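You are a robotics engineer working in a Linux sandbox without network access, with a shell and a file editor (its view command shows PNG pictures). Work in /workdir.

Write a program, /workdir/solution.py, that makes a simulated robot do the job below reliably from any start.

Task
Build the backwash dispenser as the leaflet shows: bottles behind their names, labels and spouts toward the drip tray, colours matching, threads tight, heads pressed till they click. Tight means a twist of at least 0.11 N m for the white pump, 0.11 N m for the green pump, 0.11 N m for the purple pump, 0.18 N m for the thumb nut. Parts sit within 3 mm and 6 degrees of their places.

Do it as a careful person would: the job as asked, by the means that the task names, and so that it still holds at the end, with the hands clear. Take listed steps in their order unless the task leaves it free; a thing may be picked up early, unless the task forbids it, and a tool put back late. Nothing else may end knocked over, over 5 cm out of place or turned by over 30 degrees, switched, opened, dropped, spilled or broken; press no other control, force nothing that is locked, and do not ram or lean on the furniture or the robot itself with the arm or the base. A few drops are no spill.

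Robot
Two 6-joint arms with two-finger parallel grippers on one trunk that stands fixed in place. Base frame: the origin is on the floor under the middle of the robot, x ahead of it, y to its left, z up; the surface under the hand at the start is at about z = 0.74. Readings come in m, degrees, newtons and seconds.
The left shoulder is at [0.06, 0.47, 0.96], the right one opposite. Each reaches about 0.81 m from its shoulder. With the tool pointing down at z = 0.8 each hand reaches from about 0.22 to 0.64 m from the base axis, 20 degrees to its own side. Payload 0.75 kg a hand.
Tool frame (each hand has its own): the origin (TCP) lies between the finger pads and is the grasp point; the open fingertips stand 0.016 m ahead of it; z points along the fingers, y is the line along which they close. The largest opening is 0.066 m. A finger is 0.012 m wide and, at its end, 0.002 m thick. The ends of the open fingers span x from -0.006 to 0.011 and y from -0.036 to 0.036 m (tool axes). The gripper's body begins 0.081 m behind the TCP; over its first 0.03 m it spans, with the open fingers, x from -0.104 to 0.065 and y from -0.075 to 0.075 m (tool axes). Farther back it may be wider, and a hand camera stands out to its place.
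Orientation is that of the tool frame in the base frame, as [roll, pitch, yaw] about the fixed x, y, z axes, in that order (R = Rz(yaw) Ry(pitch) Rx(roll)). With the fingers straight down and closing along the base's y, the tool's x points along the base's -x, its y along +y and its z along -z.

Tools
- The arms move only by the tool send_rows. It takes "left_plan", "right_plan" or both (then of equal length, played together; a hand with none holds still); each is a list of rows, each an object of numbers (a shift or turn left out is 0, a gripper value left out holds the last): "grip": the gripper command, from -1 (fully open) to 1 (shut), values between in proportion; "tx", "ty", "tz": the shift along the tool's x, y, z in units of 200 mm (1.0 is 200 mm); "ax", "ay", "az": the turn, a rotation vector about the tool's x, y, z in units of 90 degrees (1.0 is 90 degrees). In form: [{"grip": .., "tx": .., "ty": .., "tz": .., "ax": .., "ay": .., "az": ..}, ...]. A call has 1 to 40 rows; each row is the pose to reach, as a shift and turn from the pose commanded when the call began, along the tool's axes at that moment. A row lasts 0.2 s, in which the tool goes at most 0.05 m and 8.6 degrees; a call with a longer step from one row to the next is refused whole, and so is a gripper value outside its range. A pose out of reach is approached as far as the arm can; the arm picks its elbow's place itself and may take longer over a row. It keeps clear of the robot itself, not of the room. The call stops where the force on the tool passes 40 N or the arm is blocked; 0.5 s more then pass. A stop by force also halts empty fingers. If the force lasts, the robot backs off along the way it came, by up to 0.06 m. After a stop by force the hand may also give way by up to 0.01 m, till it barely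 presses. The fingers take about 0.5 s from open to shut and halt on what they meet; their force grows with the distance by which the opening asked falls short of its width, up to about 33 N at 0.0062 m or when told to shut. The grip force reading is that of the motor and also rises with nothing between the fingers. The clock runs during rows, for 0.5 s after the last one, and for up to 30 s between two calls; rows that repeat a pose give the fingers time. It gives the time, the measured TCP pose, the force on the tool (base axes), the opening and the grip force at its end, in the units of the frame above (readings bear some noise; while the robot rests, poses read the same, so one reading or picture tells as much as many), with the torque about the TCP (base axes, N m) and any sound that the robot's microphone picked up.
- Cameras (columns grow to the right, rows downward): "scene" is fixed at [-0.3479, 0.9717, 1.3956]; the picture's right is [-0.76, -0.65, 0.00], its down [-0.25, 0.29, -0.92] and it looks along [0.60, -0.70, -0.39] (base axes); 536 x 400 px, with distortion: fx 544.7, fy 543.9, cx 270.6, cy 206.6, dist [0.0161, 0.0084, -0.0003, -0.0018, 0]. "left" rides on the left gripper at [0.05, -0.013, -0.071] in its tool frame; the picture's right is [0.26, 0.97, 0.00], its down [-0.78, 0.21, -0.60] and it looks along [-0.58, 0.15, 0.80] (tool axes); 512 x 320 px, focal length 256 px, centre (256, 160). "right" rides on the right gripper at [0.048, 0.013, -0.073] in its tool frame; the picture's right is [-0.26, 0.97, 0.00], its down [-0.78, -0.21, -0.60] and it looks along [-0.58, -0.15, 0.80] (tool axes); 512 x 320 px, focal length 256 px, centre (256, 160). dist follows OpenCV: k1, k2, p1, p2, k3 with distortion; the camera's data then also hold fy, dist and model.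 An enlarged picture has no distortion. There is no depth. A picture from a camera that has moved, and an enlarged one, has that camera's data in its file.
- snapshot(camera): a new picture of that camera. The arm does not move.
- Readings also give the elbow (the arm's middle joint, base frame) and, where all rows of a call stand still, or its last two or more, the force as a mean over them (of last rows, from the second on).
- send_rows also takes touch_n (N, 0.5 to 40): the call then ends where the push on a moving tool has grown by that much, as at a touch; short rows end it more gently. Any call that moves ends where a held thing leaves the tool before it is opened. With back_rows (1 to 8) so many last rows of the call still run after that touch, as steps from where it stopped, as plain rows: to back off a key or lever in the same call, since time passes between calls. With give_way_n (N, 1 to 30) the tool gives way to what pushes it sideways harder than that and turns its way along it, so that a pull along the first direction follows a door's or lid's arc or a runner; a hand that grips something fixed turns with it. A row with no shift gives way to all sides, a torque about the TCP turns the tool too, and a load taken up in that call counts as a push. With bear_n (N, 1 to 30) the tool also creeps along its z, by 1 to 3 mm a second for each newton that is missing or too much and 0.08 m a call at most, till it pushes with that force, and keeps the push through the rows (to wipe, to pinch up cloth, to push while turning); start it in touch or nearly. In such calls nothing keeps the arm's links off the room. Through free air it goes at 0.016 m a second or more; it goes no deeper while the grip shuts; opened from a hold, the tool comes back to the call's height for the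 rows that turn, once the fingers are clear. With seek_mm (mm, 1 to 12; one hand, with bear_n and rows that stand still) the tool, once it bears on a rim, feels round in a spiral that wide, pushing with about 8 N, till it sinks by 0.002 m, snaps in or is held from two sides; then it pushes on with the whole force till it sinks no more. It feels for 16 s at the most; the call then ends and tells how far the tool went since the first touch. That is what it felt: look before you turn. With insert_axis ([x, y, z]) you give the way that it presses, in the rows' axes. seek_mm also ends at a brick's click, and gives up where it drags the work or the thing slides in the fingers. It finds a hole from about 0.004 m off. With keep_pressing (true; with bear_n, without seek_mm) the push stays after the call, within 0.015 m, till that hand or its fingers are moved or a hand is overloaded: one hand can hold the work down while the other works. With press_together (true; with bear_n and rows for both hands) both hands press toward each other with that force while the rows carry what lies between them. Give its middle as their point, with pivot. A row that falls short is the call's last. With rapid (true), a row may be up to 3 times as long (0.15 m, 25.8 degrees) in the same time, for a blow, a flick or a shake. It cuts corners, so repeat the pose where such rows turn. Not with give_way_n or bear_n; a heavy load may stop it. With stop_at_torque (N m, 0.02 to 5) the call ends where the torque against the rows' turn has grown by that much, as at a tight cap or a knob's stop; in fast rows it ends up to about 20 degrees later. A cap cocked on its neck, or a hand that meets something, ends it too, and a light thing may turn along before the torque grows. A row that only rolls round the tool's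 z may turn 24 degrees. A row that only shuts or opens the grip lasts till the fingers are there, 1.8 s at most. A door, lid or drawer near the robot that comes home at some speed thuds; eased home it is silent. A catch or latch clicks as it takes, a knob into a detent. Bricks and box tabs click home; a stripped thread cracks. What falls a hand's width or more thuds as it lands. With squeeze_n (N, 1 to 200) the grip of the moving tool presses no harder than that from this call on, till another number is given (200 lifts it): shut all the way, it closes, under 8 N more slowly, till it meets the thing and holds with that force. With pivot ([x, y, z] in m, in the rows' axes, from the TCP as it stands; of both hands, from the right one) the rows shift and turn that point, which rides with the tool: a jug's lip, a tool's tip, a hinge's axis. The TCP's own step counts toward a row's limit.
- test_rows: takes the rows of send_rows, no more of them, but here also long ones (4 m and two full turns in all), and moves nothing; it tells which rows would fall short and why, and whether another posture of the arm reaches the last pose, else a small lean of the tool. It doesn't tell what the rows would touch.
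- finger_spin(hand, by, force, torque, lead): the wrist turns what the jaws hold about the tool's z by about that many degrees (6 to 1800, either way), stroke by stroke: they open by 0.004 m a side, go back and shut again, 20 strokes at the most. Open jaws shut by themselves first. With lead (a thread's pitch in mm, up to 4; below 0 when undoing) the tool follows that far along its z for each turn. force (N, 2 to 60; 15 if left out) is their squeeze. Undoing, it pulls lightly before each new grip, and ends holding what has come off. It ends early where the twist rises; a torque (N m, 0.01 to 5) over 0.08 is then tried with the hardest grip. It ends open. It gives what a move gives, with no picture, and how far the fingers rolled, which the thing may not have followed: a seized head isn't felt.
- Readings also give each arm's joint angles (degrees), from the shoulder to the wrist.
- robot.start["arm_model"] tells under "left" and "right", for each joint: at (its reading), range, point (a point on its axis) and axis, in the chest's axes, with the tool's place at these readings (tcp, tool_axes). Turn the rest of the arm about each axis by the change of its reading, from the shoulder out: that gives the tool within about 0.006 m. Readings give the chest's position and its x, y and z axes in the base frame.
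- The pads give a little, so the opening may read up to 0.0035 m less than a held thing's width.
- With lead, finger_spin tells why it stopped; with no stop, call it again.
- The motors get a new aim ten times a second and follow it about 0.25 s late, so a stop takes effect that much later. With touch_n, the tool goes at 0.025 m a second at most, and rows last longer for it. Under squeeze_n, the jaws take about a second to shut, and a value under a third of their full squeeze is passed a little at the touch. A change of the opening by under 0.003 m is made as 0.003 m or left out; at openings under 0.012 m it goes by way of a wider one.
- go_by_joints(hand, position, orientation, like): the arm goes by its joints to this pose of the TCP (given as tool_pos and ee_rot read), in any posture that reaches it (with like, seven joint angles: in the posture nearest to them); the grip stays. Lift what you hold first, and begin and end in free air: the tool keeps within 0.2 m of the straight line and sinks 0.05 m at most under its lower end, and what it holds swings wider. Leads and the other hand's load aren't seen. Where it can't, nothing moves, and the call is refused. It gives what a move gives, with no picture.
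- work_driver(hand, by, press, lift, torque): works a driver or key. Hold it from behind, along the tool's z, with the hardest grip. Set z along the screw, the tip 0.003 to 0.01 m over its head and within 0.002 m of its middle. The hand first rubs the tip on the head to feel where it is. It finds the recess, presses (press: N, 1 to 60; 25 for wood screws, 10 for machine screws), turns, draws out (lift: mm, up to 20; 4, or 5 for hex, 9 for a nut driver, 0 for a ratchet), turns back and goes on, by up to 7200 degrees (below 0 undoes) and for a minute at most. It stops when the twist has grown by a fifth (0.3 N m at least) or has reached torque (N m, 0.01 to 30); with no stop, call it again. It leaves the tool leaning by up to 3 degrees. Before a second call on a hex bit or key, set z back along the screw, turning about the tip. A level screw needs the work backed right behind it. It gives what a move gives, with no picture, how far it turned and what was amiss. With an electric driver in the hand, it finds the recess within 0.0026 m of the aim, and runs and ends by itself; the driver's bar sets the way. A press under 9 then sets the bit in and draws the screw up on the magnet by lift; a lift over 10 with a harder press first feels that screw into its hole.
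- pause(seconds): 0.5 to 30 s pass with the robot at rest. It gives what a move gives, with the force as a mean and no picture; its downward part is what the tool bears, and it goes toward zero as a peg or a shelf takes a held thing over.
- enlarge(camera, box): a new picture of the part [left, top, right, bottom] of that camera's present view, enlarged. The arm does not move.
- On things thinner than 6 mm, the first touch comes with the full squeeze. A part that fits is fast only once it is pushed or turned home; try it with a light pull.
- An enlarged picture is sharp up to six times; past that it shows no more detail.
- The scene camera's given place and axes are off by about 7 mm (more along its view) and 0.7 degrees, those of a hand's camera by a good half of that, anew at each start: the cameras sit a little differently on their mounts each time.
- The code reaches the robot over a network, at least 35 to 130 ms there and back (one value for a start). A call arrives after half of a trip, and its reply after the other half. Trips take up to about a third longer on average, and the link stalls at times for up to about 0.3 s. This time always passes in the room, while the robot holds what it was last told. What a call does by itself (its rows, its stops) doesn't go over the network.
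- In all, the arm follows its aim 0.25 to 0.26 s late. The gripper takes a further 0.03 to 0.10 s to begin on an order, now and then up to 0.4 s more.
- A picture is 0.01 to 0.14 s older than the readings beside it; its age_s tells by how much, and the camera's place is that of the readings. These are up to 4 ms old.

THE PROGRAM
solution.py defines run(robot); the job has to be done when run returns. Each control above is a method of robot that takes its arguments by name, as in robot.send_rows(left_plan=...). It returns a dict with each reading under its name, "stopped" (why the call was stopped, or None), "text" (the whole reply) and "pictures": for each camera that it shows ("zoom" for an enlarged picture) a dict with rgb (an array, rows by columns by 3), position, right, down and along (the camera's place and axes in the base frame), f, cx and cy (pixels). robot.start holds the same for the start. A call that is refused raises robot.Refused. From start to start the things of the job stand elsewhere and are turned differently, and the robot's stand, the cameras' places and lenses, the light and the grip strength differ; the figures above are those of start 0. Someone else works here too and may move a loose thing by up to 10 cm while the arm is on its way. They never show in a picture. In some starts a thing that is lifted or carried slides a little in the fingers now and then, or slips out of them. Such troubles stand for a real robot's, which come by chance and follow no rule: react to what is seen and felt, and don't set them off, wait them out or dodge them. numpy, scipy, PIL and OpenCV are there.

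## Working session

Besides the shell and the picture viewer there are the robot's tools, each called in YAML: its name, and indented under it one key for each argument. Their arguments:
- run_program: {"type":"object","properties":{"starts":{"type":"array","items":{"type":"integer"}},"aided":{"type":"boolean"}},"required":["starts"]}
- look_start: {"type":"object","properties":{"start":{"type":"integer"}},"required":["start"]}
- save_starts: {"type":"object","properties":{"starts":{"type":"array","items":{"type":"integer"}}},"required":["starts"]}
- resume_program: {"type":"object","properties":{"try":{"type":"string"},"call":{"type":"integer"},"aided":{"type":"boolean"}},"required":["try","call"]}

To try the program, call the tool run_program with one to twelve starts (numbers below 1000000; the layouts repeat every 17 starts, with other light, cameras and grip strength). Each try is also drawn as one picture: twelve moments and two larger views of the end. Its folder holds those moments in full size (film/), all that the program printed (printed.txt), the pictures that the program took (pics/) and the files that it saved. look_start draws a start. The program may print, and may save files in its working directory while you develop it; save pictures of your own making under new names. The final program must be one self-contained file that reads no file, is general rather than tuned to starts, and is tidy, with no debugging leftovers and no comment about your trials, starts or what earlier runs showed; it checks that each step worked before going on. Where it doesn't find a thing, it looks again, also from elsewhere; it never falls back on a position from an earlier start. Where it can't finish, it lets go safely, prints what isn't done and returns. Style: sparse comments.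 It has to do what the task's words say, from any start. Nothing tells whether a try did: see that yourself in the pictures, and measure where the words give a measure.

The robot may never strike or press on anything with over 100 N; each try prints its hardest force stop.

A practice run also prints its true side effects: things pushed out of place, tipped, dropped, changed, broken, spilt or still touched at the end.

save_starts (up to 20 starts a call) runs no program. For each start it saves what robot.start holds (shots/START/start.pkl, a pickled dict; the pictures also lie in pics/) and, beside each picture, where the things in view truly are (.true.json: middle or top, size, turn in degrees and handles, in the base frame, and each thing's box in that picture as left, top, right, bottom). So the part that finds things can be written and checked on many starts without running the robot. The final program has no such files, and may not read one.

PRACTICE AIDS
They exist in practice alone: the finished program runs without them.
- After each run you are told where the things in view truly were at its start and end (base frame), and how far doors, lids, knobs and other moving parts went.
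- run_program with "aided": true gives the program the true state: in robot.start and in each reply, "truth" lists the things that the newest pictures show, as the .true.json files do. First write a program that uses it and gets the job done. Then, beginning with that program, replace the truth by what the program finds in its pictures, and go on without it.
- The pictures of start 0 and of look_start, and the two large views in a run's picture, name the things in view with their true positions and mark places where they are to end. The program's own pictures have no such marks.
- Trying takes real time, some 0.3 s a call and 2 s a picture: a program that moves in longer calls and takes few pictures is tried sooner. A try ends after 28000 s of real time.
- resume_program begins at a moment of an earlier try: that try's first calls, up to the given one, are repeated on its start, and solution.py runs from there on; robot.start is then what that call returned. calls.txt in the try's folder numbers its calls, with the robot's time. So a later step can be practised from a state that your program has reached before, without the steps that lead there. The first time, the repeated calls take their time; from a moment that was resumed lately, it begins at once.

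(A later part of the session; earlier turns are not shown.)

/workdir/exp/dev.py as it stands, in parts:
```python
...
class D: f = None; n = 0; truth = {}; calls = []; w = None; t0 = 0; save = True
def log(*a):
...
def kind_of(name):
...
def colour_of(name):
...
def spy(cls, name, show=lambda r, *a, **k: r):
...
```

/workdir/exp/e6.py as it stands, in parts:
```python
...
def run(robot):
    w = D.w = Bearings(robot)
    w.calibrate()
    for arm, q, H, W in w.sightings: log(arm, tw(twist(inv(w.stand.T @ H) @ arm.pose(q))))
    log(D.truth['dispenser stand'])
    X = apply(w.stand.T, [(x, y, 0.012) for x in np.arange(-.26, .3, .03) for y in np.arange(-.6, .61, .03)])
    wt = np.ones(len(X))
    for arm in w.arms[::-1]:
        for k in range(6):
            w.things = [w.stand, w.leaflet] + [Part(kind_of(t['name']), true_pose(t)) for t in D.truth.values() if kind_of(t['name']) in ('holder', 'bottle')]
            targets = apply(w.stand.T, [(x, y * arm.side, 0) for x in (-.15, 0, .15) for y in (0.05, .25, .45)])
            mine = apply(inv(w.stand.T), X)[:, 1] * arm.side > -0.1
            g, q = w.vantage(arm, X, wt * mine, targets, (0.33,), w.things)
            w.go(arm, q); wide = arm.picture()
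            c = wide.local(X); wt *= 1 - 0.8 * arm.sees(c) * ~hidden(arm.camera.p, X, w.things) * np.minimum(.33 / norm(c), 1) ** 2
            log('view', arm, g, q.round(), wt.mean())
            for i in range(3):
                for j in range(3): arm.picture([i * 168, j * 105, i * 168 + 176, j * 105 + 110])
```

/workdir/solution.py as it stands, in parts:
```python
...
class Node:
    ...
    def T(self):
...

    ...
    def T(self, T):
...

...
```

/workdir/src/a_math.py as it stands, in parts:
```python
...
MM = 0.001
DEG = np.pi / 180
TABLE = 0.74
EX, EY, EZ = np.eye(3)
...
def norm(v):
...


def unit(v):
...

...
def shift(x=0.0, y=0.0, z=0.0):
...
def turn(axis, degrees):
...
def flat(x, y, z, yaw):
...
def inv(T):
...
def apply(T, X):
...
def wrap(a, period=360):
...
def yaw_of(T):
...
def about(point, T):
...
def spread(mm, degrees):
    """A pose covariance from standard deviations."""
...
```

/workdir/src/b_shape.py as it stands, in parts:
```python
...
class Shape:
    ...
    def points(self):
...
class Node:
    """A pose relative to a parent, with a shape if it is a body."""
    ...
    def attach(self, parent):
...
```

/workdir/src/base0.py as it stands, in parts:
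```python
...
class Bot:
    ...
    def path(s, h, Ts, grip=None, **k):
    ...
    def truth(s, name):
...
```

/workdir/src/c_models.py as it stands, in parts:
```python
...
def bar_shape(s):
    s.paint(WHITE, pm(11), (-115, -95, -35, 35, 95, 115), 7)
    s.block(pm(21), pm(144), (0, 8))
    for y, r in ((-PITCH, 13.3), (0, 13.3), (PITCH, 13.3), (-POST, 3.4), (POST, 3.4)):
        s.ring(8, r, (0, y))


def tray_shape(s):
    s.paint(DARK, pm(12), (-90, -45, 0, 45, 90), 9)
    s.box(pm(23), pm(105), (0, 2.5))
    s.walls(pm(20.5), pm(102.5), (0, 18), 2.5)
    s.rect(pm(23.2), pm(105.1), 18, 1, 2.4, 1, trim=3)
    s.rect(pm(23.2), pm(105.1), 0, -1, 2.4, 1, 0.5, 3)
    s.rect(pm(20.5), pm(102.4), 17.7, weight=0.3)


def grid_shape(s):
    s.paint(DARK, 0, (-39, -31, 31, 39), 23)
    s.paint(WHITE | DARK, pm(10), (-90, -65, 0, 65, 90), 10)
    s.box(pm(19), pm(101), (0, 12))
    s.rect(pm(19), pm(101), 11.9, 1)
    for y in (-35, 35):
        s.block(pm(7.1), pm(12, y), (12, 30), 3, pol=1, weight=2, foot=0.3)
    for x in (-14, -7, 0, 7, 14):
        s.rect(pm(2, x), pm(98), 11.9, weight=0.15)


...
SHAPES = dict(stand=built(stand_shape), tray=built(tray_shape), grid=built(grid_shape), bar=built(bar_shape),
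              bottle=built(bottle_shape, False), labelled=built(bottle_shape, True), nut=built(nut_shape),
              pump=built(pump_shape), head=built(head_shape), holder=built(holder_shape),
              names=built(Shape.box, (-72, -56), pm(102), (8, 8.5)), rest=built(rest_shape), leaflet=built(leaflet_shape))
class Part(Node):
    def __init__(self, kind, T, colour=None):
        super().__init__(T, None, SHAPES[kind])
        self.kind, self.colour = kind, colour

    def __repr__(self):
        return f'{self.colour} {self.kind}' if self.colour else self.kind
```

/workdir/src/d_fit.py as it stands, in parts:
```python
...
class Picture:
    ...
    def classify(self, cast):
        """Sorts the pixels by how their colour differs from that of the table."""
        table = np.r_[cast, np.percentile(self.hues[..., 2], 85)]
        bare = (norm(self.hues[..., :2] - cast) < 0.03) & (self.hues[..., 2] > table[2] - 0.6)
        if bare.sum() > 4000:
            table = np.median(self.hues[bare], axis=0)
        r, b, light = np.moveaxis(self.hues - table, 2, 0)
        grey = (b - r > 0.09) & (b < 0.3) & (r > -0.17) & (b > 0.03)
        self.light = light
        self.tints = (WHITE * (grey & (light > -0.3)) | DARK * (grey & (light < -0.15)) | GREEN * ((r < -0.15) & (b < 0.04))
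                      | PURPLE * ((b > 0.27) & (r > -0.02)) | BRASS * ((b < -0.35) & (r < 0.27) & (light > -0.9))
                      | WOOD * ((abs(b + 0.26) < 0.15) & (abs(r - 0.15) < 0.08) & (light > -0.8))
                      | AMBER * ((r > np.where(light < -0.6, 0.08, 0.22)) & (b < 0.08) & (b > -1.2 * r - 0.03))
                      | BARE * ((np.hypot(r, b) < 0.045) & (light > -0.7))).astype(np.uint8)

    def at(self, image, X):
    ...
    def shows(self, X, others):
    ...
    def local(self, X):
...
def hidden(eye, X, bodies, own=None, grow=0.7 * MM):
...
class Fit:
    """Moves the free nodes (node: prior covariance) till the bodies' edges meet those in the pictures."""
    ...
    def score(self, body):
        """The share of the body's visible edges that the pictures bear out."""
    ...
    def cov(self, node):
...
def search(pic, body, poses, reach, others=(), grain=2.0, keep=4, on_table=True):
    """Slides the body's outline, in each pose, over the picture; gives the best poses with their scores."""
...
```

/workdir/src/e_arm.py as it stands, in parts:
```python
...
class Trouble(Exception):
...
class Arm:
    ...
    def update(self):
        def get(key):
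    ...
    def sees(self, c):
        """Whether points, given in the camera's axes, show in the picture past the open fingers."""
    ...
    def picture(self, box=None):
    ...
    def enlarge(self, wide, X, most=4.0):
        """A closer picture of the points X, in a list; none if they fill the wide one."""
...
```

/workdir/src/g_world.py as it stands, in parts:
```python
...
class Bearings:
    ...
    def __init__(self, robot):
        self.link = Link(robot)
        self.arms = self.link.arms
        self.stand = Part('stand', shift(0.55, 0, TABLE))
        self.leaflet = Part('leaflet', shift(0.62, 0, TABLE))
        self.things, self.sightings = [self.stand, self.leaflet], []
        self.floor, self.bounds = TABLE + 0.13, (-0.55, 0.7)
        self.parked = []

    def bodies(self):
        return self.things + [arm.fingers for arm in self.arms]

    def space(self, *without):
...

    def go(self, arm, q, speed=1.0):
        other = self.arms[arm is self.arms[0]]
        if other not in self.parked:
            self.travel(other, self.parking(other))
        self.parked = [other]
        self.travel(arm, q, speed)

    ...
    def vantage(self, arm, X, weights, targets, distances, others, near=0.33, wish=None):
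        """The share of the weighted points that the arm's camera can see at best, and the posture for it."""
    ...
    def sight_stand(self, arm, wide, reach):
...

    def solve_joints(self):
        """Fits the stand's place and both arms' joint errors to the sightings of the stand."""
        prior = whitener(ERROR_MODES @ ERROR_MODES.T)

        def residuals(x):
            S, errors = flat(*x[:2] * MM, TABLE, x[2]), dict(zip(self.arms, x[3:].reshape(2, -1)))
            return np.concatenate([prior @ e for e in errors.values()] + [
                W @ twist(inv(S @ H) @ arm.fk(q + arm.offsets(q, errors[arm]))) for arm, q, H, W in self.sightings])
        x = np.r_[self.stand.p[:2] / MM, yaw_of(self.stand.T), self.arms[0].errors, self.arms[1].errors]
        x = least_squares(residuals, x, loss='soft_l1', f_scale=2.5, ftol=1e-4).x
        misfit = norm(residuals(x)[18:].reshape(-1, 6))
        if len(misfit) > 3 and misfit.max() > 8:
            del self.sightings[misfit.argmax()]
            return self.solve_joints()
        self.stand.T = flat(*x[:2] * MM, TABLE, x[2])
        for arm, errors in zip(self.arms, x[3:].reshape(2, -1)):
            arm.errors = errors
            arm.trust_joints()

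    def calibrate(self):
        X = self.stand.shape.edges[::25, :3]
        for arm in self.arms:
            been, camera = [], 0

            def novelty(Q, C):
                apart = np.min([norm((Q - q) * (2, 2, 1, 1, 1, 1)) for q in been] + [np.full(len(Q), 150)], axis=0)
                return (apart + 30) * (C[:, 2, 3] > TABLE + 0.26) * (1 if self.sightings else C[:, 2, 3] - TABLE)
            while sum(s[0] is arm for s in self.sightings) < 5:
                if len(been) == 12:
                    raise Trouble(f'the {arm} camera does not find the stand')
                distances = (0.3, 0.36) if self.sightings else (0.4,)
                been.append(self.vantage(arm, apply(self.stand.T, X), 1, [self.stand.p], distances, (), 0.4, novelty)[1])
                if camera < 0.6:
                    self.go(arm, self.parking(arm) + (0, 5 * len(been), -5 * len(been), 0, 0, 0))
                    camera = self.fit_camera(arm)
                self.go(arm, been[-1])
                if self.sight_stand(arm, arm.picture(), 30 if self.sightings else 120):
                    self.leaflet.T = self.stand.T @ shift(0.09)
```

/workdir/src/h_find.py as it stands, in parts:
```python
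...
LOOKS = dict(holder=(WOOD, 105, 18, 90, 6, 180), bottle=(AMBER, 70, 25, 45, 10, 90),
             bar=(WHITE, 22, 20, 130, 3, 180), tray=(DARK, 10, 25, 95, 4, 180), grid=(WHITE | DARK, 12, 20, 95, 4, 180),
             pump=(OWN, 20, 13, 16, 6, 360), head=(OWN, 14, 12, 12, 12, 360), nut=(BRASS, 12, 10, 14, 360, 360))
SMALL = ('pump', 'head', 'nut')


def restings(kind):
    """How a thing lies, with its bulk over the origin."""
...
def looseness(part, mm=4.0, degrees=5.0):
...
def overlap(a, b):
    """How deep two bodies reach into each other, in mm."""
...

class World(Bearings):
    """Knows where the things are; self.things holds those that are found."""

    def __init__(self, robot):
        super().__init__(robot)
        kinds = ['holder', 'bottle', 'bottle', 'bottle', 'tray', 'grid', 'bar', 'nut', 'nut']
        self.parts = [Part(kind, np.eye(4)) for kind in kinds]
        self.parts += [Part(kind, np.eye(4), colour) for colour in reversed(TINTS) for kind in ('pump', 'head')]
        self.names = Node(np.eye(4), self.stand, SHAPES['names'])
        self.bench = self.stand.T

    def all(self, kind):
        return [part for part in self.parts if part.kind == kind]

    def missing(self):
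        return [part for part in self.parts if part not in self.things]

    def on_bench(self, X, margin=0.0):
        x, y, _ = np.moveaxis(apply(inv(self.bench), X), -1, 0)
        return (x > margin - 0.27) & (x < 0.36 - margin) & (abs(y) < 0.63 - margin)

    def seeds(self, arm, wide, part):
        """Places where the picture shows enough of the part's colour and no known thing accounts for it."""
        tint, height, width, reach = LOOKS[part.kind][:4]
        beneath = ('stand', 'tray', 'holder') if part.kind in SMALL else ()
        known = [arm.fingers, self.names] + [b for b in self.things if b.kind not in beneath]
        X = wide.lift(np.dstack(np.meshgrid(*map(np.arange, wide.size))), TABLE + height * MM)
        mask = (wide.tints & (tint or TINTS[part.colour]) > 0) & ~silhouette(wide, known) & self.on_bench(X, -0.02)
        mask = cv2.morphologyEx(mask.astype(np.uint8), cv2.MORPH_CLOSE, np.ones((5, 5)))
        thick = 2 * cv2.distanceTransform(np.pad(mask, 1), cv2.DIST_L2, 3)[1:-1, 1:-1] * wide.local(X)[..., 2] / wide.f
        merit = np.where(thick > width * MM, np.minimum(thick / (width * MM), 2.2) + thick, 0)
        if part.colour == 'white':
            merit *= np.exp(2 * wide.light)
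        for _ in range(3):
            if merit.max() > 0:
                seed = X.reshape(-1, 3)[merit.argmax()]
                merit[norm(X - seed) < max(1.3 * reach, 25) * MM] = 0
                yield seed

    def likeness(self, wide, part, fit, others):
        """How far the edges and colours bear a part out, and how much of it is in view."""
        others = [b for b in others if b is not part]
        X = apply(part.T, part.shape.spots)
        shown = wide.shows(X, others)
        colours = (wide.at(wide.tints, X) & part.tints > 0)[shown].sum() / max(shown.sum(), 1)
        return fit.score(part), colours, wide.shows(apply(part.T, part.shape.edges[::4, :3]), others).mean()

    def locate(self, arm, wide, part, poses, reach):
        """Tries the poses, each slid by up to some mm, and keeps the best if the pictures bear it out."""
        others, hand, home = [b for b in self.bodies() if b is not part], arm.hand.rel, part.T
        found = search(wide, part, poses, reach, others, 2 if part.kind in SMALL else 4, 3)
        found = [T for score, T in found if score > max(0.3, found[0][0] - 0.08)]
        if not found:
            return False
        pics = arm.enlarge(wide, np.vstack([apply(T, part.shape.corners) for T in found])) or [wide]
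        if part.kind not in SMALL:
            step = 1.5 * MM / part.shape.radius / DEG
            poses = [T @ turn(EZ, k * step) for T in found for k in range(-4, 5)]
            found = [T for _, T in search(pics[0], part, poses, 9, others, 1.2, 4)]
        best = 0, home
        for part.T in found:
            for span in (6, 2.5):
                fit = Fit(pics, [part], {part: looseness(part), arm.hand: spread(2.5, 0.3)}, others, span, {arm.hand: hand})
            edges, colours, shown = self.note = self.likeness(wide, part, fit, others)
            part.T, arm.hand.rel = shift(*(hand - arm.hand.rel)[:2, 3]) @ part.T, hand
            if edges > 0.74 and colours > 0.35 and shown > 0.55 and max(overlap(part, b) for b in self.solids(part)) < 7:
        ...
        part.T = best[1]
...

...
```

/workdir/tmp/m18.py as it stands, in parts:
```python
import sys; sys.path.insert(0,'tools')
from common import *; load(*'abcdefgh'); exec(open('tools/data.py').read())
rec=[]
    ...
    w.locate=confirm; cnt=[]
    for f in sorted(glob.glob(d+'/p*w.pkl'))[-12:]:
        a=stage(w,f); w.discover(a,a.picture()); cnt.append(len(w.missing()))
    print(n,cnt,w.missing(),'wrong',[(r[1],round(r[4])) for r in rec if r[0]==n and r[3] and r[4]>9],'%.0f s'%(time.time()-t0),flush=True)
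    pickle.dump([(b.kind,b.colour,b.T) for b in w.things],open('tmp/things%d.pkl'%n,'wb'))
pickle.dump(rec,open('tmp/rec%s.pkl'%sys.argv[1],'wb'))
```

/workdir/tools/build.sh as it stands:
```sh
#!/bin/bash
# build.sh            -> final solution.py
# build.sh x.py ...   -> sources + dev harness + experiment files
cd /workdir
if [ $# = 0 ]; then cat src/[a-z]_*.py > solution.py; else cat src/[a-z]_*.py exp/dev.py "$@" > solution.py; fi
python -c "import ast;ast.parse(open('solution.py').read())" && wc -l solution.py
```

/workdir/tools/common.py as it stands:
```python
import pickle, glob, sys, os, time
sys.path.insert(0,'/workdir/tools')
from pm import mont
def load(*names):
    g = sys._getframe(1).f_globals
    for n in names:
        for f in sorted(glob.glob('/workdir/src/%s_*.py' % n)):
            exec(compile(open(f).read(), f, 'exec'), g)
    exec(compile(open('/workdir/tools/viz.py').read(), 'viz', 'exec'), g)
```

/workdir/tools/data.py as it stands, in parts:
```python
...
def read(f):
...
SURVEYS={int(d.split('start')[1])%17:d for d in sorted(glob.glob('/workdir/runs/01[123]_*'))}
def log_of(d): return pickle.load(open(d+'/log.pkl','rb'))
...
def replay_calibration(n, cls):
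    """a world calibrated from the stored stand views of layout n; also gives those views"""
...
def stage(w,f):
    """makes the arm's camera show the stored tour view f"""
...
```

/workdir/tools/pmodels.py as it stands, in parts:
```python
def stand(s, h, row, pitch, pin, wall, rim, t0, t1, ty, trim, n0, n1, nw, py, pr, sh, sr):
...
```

View /workdir/tmp/a.png

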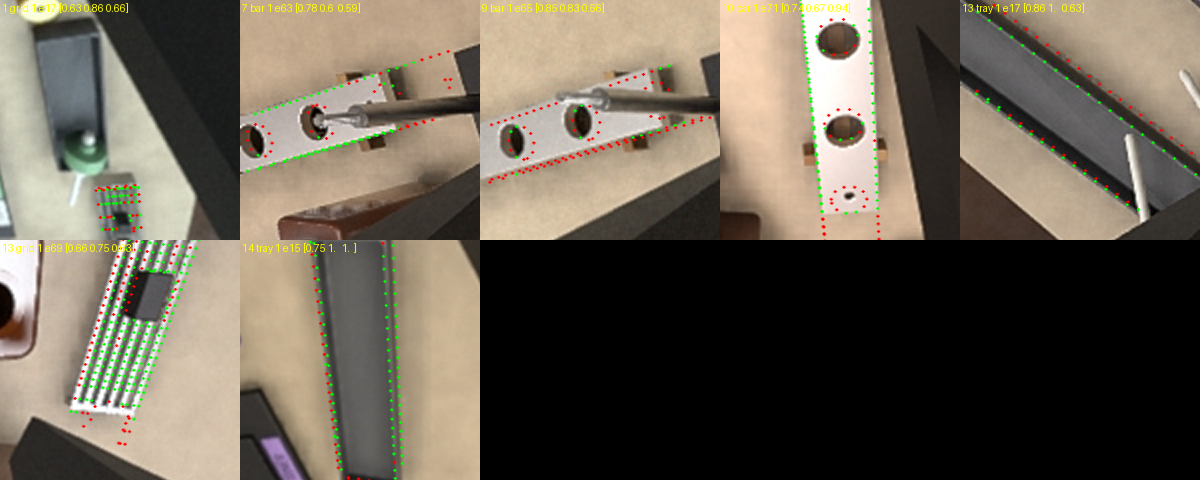

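```bash
cd /workdir && python - <<'E'
s=open('src/c_models.py').read()
s=s.replace("(-115, -95, -35, 35, 95, 115), 7)","(-138, -115, -95, -35, 35, 95, 115, 138), 7)")
s=s.replace("(-90, -45, 0, 45, 90), 9)","(-98, -75, -40, 0, 40, 75, 98), 9)").replace("(-90, -65, 0, 65, 90), 10)","(-95, -65, 0, 65, 95), 10)")
open('src/c_models.py','w').write(s)
s=open('src/d_fit.py').read()
s=s.replace("""        r, b, light = np.moveaxis(self.hues - table, 2, 0)
""","""        self.shades = self.hues - table
        r, b, light = np.moveaxis(self.shades, 2, 0)
""").replace("        self.light = light\n","")
open('src/d_fit.py','w').write(s)
s=open('src/h_find.py').read()
s=s.replace("wide.light","wide.shades[..., 2]")
open('src/h_find.py','w').write(s)
E
cat > tmp/m22.py <<'E'
import sys; sys.path.insert(0,'tools')
from common import *; load(*'abcdefgh'); exec(open('tools/data.py').read())
rows=[]
for n in range(17):
    w,views=replay_calibration(n,World); d=SURVEYS[n]; T=list(log_of(d)['truth'].values())
    w.things=[Part(k,P,c) for k,c,P in pickle.load(open('tmp/things%d.pkl'%n,'rb'))]
    for f in sorted(glob.glob(d+'/p*w.pkl'))[-6:]:
        a=stage(w,f); wide=a.picture()
        for b in w.things:
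            if b.kind!='bottle': continue
            t=min([t for t in T if 'bottle' in t['name']],key=lambda t:norm(t['centre']-b.middle))
            p=Node(b.T,None,b.shape); others=[o for o in w.things if o is not b]+[a.fingers]
            for span in (8,3): fit=Fit([wide],[p],{p:spread((5,5,1),(.3,.3,1))},others,span)
            if fit.score(p)<.6: continue
            for k in range(4):
                F=p.T@turn(EZ,90*k); lab=abs(wrap(yaw_of(F)-t['yaw']-90))<45
                X=apply(F,np.array([(-27.5,y,z) for z in (7,11,84,87,*range(23,75,7)) for y in range(-12,13,6)])*MM)
                face=unit(a.camera.p-X.mean(0))@-F[:3,0]
                sh=wide.shows(X,others)
                if face<.15 or sh[20:].mean()<.4 or sh[:20].sum()<4: continue
                v=wide.at(wide.shades,X); m=np.median(v[:20][sh[:20]],0); L=v[20:][sh[20:]]; L=np.median(L[L[:,2]>=np.median(L[:,2])],0)
                rows.append((colour_of(t['name']) if lab else 'none',n,face,*L,L[2]-m[2],norm(L[:2]-m[:2])))
for c in ('white','green','purple','none'):
    A=np.array([r[1:] for r in rows if r[0]==c]); print(c,len(A),len(set(A[:,0]))); print(np.percentile(A[:,1:],(0,5,50,95,100),axis=0))
A=np.array([r[1:] for r in rows if r[0]=='none']); print(A[np.argsort(-A[:,5])[:6]]); print(A[np.argsort(A[:,2])[:6]])
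E
python tmp/m22.py
```

```text
white 29 16
[[ 0.27 -0.05  0.04 -0.17  0.39  0.12]
 [ 0.31 -0.05  0.05 -0.17  0.53  0.15]
 [ 0.51 -0.04  0.07 -0.05  0.92  0.25]
 [ 0.72 -0.03  0.08  0.03  1.22  0.39]
 [ 0.84 -0.02  0.08  0.09  1.24  0.41]]
green 23 15
[[ 0.23 -0.31 -0.18 -0.48  0.05  0.26]
 [ 0.26 -0.31 -0.18 -0.46  0.19  0.27]
 [ 0.52 -0.29 -0.15 -0.33  0.69  0.47]
 [ 0.76 -0.25 -0.12 -0.18  1.04  0.57]
 [ 0.81 -0.24 -0.11 -0.16  1.05  0.59]]
purple 25 14
[[ 0.2   0.1   0.34 -0.69 -0.11  0.32]
 [ 0.32  0.12  0.46 -0.69  0.08  0.47]
 [ 0.54  0.13  0.5  -0.61  0.44  0.58]
 [ 0.72  0.14  0.52 -0.51  0.6   0.65]
 [ 0.81  0.15  0.52 -0.49  0.64  0.66]]
none 169 17
[[ 0.15  0.03 -0.24 -1.65 -0.33  0.  ]
 [ 0.17  0.06 -0.16 -1.2  -0.01  0.  ]
 [ 0.4   0.16 -0.08 -0.87  0.08  0.02]
 [ 0.76  0.3  -0.04 -0.34  0.3   0.09]
 [ 0.93  0.39  0.04 -0.15  0.45  0.26]]
[[ 9.    0.34  0.12 -0.07 -0.82  0.45  0.02]
 [13.    0.34  0.14 -0.08 -0.88  0.42  0.17]
 [10.    0.77  0.24 -0.12 -1.24  0.4   0.02]
 [ 6.    0.66  0.25 -0.13 -1.06  0.36  0.04]
 [ 5.    0.39  0.12 -0.06 -1.08  0.36  0.26]
 [13.    0.7   0.26 -0.13 -1.24  0.36  0.23]]
[[ 6.    0.17  0.03 -0.02 -0.15  0.27  0.01]
 [15.    0.15  0.04 -0.04 -0.34  0.14  0.02]
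 [ 9.    0.17  0.04 -0.04 -0.29  0.15  0.06]
 [ 8.    0.29  0.05 -0.03 -0.6   0.23  0.11]
 [ 9.    0.26  0.05 -0.04 -0.45  0.17  0.01]
 [ 3.    0.2   0.05 -0.04 -0.42  0.24  0.02]]
```

```bash
cd /workdir && python - <<'E'
s=open('src/h_find.py').read()
i=s.index("class World(")
head=s[:i].replace("SMALL = ('pump', 'head', 'nut')\n","""SMALL = ('pump', 'head', 'nut')
LABELS = dict(white=((-0.04, 0.07), 0.055), green=((-0.29, -0.15), 0.15), purple=((0.13, 0.5), 0.22))
""")
seeds=s[s.index("    def seeds("):s.index("    def likeness(")]
open('src/h_find.py','w').write(head+'''class World(Bearings):
    """Knows where the things are; self.things holds those that are found."""

    def __init__(self, robot):
        super().__init__(robot)
        kinds = ['holder', 'bottle', 'bottle', 'bottle', 'tray', 'grid', 'bar', 'nut', 'nut']
        self.parts = [Part(kind, np.eye(4)) for kind in kinds]
        self.parts += [Part(kind, np.eye(4), colour) for colour in reversed(TINTS) for kind in ('pump', 'head')]
        self.names = Node(np.eye(4), self.stand, SHAPES['names'])
        self.bench, self.rough = self.stand.T, set()

    def all(self, kind, colour=None):
        return [part for part in self.parts if part.kind == kind and colour in (None, part.colour)]

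    def missing(self):
        return [part for part in self.parts if part not in self.things]

    def solids(self, part):
        return [b for b in self.things if b is not part and b.kind not in ('leaflet', 'rest')]

    def on_bench(self, X, margin=0.0):
        x, y, _ = np.moveaxis(apply(inv(self.bench), X), -1, 0)
        return (x > margin - 0.27) & (x < 0.36 - margin) & (abs(y) < 0.63 - margin)

'''+seeds.replace("known = [arm.fingers, self.names] + [b for b in self.things if b.kind not in beneath]","known = [arm.fingers, self.names] + [b for b in self.things if b.kind not in beneath]")+'''    def likeness(self, wide, part, fit):
        """How far edges and colours bear a part out; zero if they speak against it."""
        others, X = self.bodies(part), apply(part.T, part.shape.spots)
        shown = wide.shows(X, others)
        tints = wide.at(wide.tints, X)
        colours = (tints & part.tints > 0)[shown].sum() / max(shown.sum(), 1)
        bare = (tints == BARE)[shown].sum() / max(shown.sum(), 1)
        in_view = wide.shows(apply(part.T, part.shape.edges[::4, :3]), others).mean()
        if (fit.score(part) < 0.74 or colours < 0.35 or in_view < 0.5 or bare > (0.3 if part.kind in SMALL else 0.12)
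                or max(overlap(part, b) for b in self.solids(part)) > 8):
            return 0
        return fit.score(part) + 0.3 * colours

    def locate(self, arm, wide, part, poses, reach):
        """Tries the poses, each slid by up to some mm, and keeps the best if the pictures bear it out."""
        others, hand, best = self.bodies(part), arm.hand.rel, (0, part.T)
        found = search(wide, part, poses, reach, others, 2 if part.kind in SMALL else 4, 3)
        found = [T for score, T in found if score > max(0.3, found[0][0] - 0.08)]
        if not found:
            return False
        pics = arm.enlarge(wide, np.vstack([apply(T, part.shape.corners) for T in found])) or [wide]
        if part.kind not in SMALL:
            step = 1.5 * MM / norm(part.shape.corners[:, :2]).max() / DEG
            poses = [T @ turn(EZ, k * step) for T in found for k in range(-4, 5)]
            found = [T for _, T in search(pics[0], part, poses, 9, others, 1.2, 4)]
        for part.T in found:
            for span in (6, 2.5):
                fit = Fit(pics, [part], {part: looseness(part), arm.hand: spread((1, 1, 2.5), 0.3)}, others, span,
                          {arm.hand: hand})
            best = max(best, (self.likeness(wide, part, fit), part.T), key=lambda b: b[0])
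            arm.hand.rel = hand
        part.T = best[1]
        if best[0]:
            whole = wide.shows(apply(part.T, part.shape.corners), [arm.fingers]).all() and best[0] > 1.05
            (self.rough.discard if whole else self.rough.add)(part)
        return best[0] > 0

    def discover(self, arm, wide):
        failed = set()
        for part in self.missing():
            _, _, _, reach, step, period = LOOKS[part.kind]
            for seed in () if repr(part) in failed else self.seeds(arm, wide, part):
                poses = [flat(*seed[:2], TABLE, yaw) @ T for T in restings(part.kind) for yaw in range(0, period, step)]
                if self.locate(arm, wide, part, poses, reach):
                    self.things.append(part)
                    break
            else:
                failed.add(repr(part))
        self.read_labels(wide)

    def lose(self, part):
        self.things.remove(part)
        part.attach(None)
        if part.kind == 'bottle':
            part.shape, part.colour, part.faces = SHAPES['bottle'], None, {0, 1, 2, 3}

    def survey(self, near=None):
        """Looks over the bench, from ever new places, till nothing is missing."""
        X = apply(self.bench, [(x, y, 0.015) for x in np.arange(-0.26, 0.3, 0.03) for y in np.arange(-0.6, 0.61, 0.03)])
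        weights = np.ones(len(X)) if near is None else 0.004 + np.exp(-(norm((X - near)[:, :2]) / 0.13) ** 2)
        for view in range(32):
            missing = self.missing()
            if not missing or (view > 15 and missing == self.all('holder')):
                self.parts = [part for part in self.parts if part not in missing]
                self.floor = TABLE
                return
            self.floor = TABLE + (0.13 if any(part.shape.hi[2] > 0.1 for part in missing) else 0.06)
            targets = X[self.chance.choice(len(X), 9, p=weights / weights.sum())]
            views = [(self.vantage(arm, X, weights * (0.6 if arm in self.parked else 1), targets,
                                   (0.33 if view < 12 else 0.26,), self.things), arm) for arm in self.arms]
            (_, q), arm = max(views, key=lambda v: v[0][0])
            self.go(arm, q)
            wide = arm.picture()
            self.discover(arm, wide)
            c = wide.local(X)
            weights *= 1 - 0.8 * arm.sees(c) * ~hidden(arm.camera.p, X, self.things) * np.minimum(0.33 / norm(c), 1) ** 2
        raise Trouble(f'cannot find: {self.missing()}')

    def view(self, part, arms=None):
        """Takes a wide picture from where the part shows best."""
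        X = apply(part.T, part.shape.middle + 1.25 * (part.shape.points[::7] - part.shape.middle))
        X[:, 2] = np.maximum(X[:, 2], TABLE + 0.01)
        far = 0.18 + part.shape.radius * 0.8
        targets = part.middle + self.chance.normal(0, (0.02, 0.02, 0), (2, 3))
        views = [(self.vantage(arm, X, 0.85 if arm in self.parked else 1, targets, (far, 1.3 * far), self.solids(part), far,
                               lambda Q, C: np.minimum(0.7 + np.abs(Q - arm.q).max(1) / 100, 1)), arm)
                 for arm in arms or self.arms]
        (_, q), arm = max(views, key=lambda v: v[0][0])
        self.go(arm, q)
        return arm, arm.picture()

    def inspect(self, part, arms=None):
        """Looks closely at a part that lies on the bench, and for it if it is gone."""
        for _ in range(3):
            arm, wide = self.view(part, arms)
            poses = [about(part.middle, turn(EZ, k * LOOKS[part.kind][4])) @ part.T for k in (-1, 0, 1)]
            if self.locate(arm, wide, part, poses, LOOKS[part.kind][3] * 0.6 + 10 if part in self.rough else 20):
                return self.read_labels(wide)
            self.lose(part)
            self.discover(arm, wide)
            self.survey(part.middle)

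    def label(self, bottle, face):
        """Points on the label if it is on this face, and the way the face looks."""
        F = bottle.T @ turn(EZ, 90 * face)
        return apply(F, np.array([(-27.5, y, z) for z in range(23, 75, 7) for y in range(-10, 11, 5)]) * MM), -F[:3, 0]

    def read_labels(self, wide):
        bottles = self.all('bottle')
        for bottle in bottles:
            if bottle not in self.things or (bottle.colour and len(bottle.faces) == 1):
                continue
            probe = Node(bottle.T, None, bottle.shape)
            for span in (8, 3):
                fit = Fit([wide], [probe], {probe: spread((5, 5, 1), (0.3, 0.3, 1))}, self.bodies(bottle), span)
            for face in list(bottle.faces) if fit.score(probe) > 0.6 else ():
                X, normal = self.label(probe, face)
                shown = wide.shows(X, self.bodies(bottle))
                if shown.mean() > 0.4 and unit(wide.camera.p - X.mean(0)) @ normal > 0.22:
                    shades = wide.at(wide.shades, X[shown])
                    r, b, _ = np.median(shades[shades[:, 2] >= np.median(shades[:, 2])], axis=0)
                    for colour, (hue, slack) in LABELS.items():
                        if norm(np.subtract((r, b), hue)) < slack and self.all('bottle', colour) in ([], [bottle]):
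                            bottle.colour, bottle.faces = colour, {face}
                    if r > 0.03 and b < 0.05 and len(bottle.faces) > 1:
                        bottle.faces.discard(face)
            if len(bottle.faces) == 1:
                bottle.T = bottle.T @ turn(EZ, 90 * bottle.faces.pop())
                bottle.faces, bottle.shape = {0}, SHAPES['labelled']
        unread = [bottle for bottle in bottles if not bottle.colour]
        if len(unread) == 1:
            unread[0].colour, = set(LABELS) - {bottle.colour for bottle in bottles}

    def seek_label(self, bottle):
        """Looks at the faces not yet seen; tells whether the label is known after that."""
        for face in list(bottle.faces) * 2:
            if face in bottle.faces and not (bottle.colour and len(bottle.faces) == 1):
                X, normal = self.label(bottle, face)
                targets = X.mean(0) + self.chance.normal(0, 0.04, (4, 3))
                views = [(self.vantage(arm, X, 1 / len(X), targets, (0.17, 0.22, 0.3), self.things, 0.3,
                                       lambda Q, C: np.clip(unit(C[:, :3, 3] - X.mean(0)) @ normal - 0.25, 0, 0.3)), arm)
                         for arm in self.arms]
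                (gain, q), arm = max(views, key=lambda v: v[0][0])
                if gain > 0.005:
                    self.go(arm, q)
                    self.read_labels(arm.picture())
        return bottle.colour and len(bottle.faces) == 1

    def explore(self):
        self.calibrate()
        self.bench = self.stand.T
        self.bounds = self.stand.p[1] - 0.55, self.stand.p[1] + 0.7
        self.survey()
        outermost = min(apply(part.T, part.shape.corners)[:, 1].min() for part in self.parts)
        self.bounds = min(self.bounds[0], outermost - 0.13), self.bounds[1]
        for part in self.parts:
            if part in self.rough:
                self.inspect(part)
        bar, = self.all('bar')
        self.things.append(Part('rest', flat(*bar.p[:2], TABLE, yaw_of(bar.T))))
''')
s=open('src/c_models.py').read()
s=s.replace("""        self.kind, self.colour = kind, colour
""","""        self.kind, self.colour = kind, colour
        self.faces = {0, 1, 2, 3}       # where a bottle's label may be
""")
open('src/c_models.py','w').write(s)
s=open('src/g_world.py').read()
s=s.replace('''    def bodies(self):
        return self.things + [arm.fingers for arm in self.arms]
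''','''    def bodies(self, *without):
        return [b for b in self.things if b not in without] + [arm.fingers for arm in self.arms]
''')
s=s.replace("        self.parked = []\n","        self.parked, self.chance, self.leaflet_seen = [], np.random.default_rng(0), 10\n")
s=s.replace('''    def solve_joints(self):''','''    def sight_leaflet(self, arm, wide):
        probe, others = Node(np.eye(4), None, self.leaflet.shape), [arm.fingers, self.stand]
        poses = [self.stand.T @ flat(x, y, 0, yaw) for x in (0.12, 0.18, 0.24) for y in np.arange(-0.18, 0.19, 0.06)
                 for yaw in range(-12, 13, 6)]
        for _, probe.T in search(wide, probe, poses, 35, others, 6, 2):
            for span in (16, 8, 4):
                fit = Fit([wide], [probe], {probe: spread((20, 20, 2), (0.3, 0.3, 3))}, others, span)
            seen = fit.seen.get(probe, 0) * fit.score(probe) ** 6
            if seen > self.leaflet_seen and fit.cov(probe)[1, 1] < (4 * MM) ** 2:
                self.leaflet_seen, self.leaflet.T = seen, probe.T

    def solve_joints(self):''')
s=s.replace('''                if self.sight_stand(arm, arm.picture(), 30 if self.sightings else 120):
                    self.leaflet.T = self.stand.T @ shift(0.09)
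''','''                wide = arm.picture()
                if self.sight_stand(arm, wide, 30 if self.sightings else 120) and self.leaflet_seen < 50:
                    self.sight_leaflet(arm, wide)
        self.leaflet.attach(None)
''')
s=s.replace("""        self.leaflet = Part('leaflet', shift(0.62, 0, TABLE))
""","""        self.leaflet = Part('leaflet', shift(0.63, 0, TABLE))
        self.leaflet.attach(self.stand)
""")
s=s.replace('''    def go(self, arm, q, speed=1.0):
''','''    def go(self, arm, q, speed=1.0):
        if q is None:
            raise Trouble(f'the {arm} arm finds no place to look from')
''')
open('src/g_world.py','w').write(s)
E
cat > exp/e7.py <<'E'
def errs(w):
    T = list(D.truth.values())
    for p in w.things:
        c = [t for t in T if kind_of(t['name']) == p.kind and p.colour in (None, colour_of(t['name']))] or [t for t in T if p.kind in t['name']]
        if c:
            t = min(c, key=lambda t: norm(t['centre'] - p.middle))
            log('   ', p, ((p.middle - t['centre']) / MM).round(1), 'yaw %.1f' % wrap(yaw_of(p.T) - t['yaw'] - 90), p.faces if p.kind == 'bottle' else '')
spy(World, 'discover', lambda r, w, arm, wide: (arm, wide.n, w.missing()))
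spy(World, 'inspect', lambda r, w, part, *a: (part, part in w.rough))
spy(World, 'seek_label', lambda r, w, part: (r, part, part.faces))
@guarded
def run(robot):
    w = D.w = World(robot)
    w.explore()
    for b in w.all('bottle'): w.seek_label(b)
    errs(w)
    checkpoint(w)
E
cat >> exp/dev.py <<'E'
def checkpoint(w):
    """state to go on from with resume_program (call number in the file name)"""
    nodes = w.things + [p for p in w.parts if p not in w.things]
    def ref(n): return None if n is None else nodes.index(n) if n in nodes else 'left' if n is w.arms[0].hand else 'right'
    S = dict(nodes=[(b.kind, b.shape is SHAPES['labelled'], ref(b.parent), {k: v for k, v in vars(b).items() if k not in ('shape', 'parent')}) for b in nodes],
             things=len(w.things), parts=[nodes.index(p) for p in w.parts], world={k: getattr(w, k) for k in ('bench', 'bounds', 'floor')}, truth=D.truth, n=D.n,
             parked=[a.name for a in w.parked], reading={k: v for k, v in w.link.reading.items() if k not in ('pictures', 'truth')},
             arms=[(ref(a.held), a.camera.rel, {k: v for k, v in vars(a).items() if k not in ('link', 'held') and not isinstance(v, Node)}) for a in w.arms])
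    pickle.dump(S, open('state%05d.pkl' % D.n, 'wb')); log('checkpoint', D.n)
def restore(cls, robot, file):
    S = pickle.load(open(file, 'rb'))
    class R:
        start = dict(S['reading'], pictures=pickle.load(open('/workdir/shots/0/start.pkl', 'rb'))['pictures'])
        def __getattr__(self, k): return getattr(robot, k)
    w = D.w = cls(R()); nodes = [Part(k[0], np.eye(4)) for k in S['nodes']]
    def deref(r): return None if r is None else nodes[r] if isinstance(r, int) else w.arms[r == 'right'].hand
    for b, (kind, lab, parent, v) in zip(nodes, S['nodes']):
        vars(b).update(v); b.parent = deref(parent)
        if lab: b.shape = SHAPES['labelled']
    w.things, w.parts = nodes[:S['things']], [nodes[i] for i in S['parts']]; w.stand, w.leaflet = nodes[:2]; w.names.parent = w.stand
    vars(w).update(S['world']); w.parked = [a for a in w.arms if a.name in S['parked']]; D.truth, D.n = S['truth'], S['n']
    for a, (held, mount, v) in zip(w.arms, S['arms']):
        vars(a).update(v); a.camera.rel = mount; a.held = deref(held); a.update()
    return w
E
tools/build.sh exp/e7.py; (python tmp/m18.py a 7 9 & python tmp/m18.py b 10 13; wait) 2>&1 | sort -n
```

```text
1692 solution.py
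7 [8, 6, 5, 5, 5, 5, 1, 0, 0, 0, 0, 0] [] wrong [] 11 s
9 [7, 7, 5, 3, 3, 3, 1, 1, 0, 0, 0, 0] [] wrong [] 9 s
10 [7, 6, 6, 6, 5, 5, 2, 2, 0, 0, 0, 0] [] wrong [] 14 s
13 [9, 6, 5, 5, 5, 5, 2, 1, 0, 0, 0, 0] [] wrong [] 12 s
```

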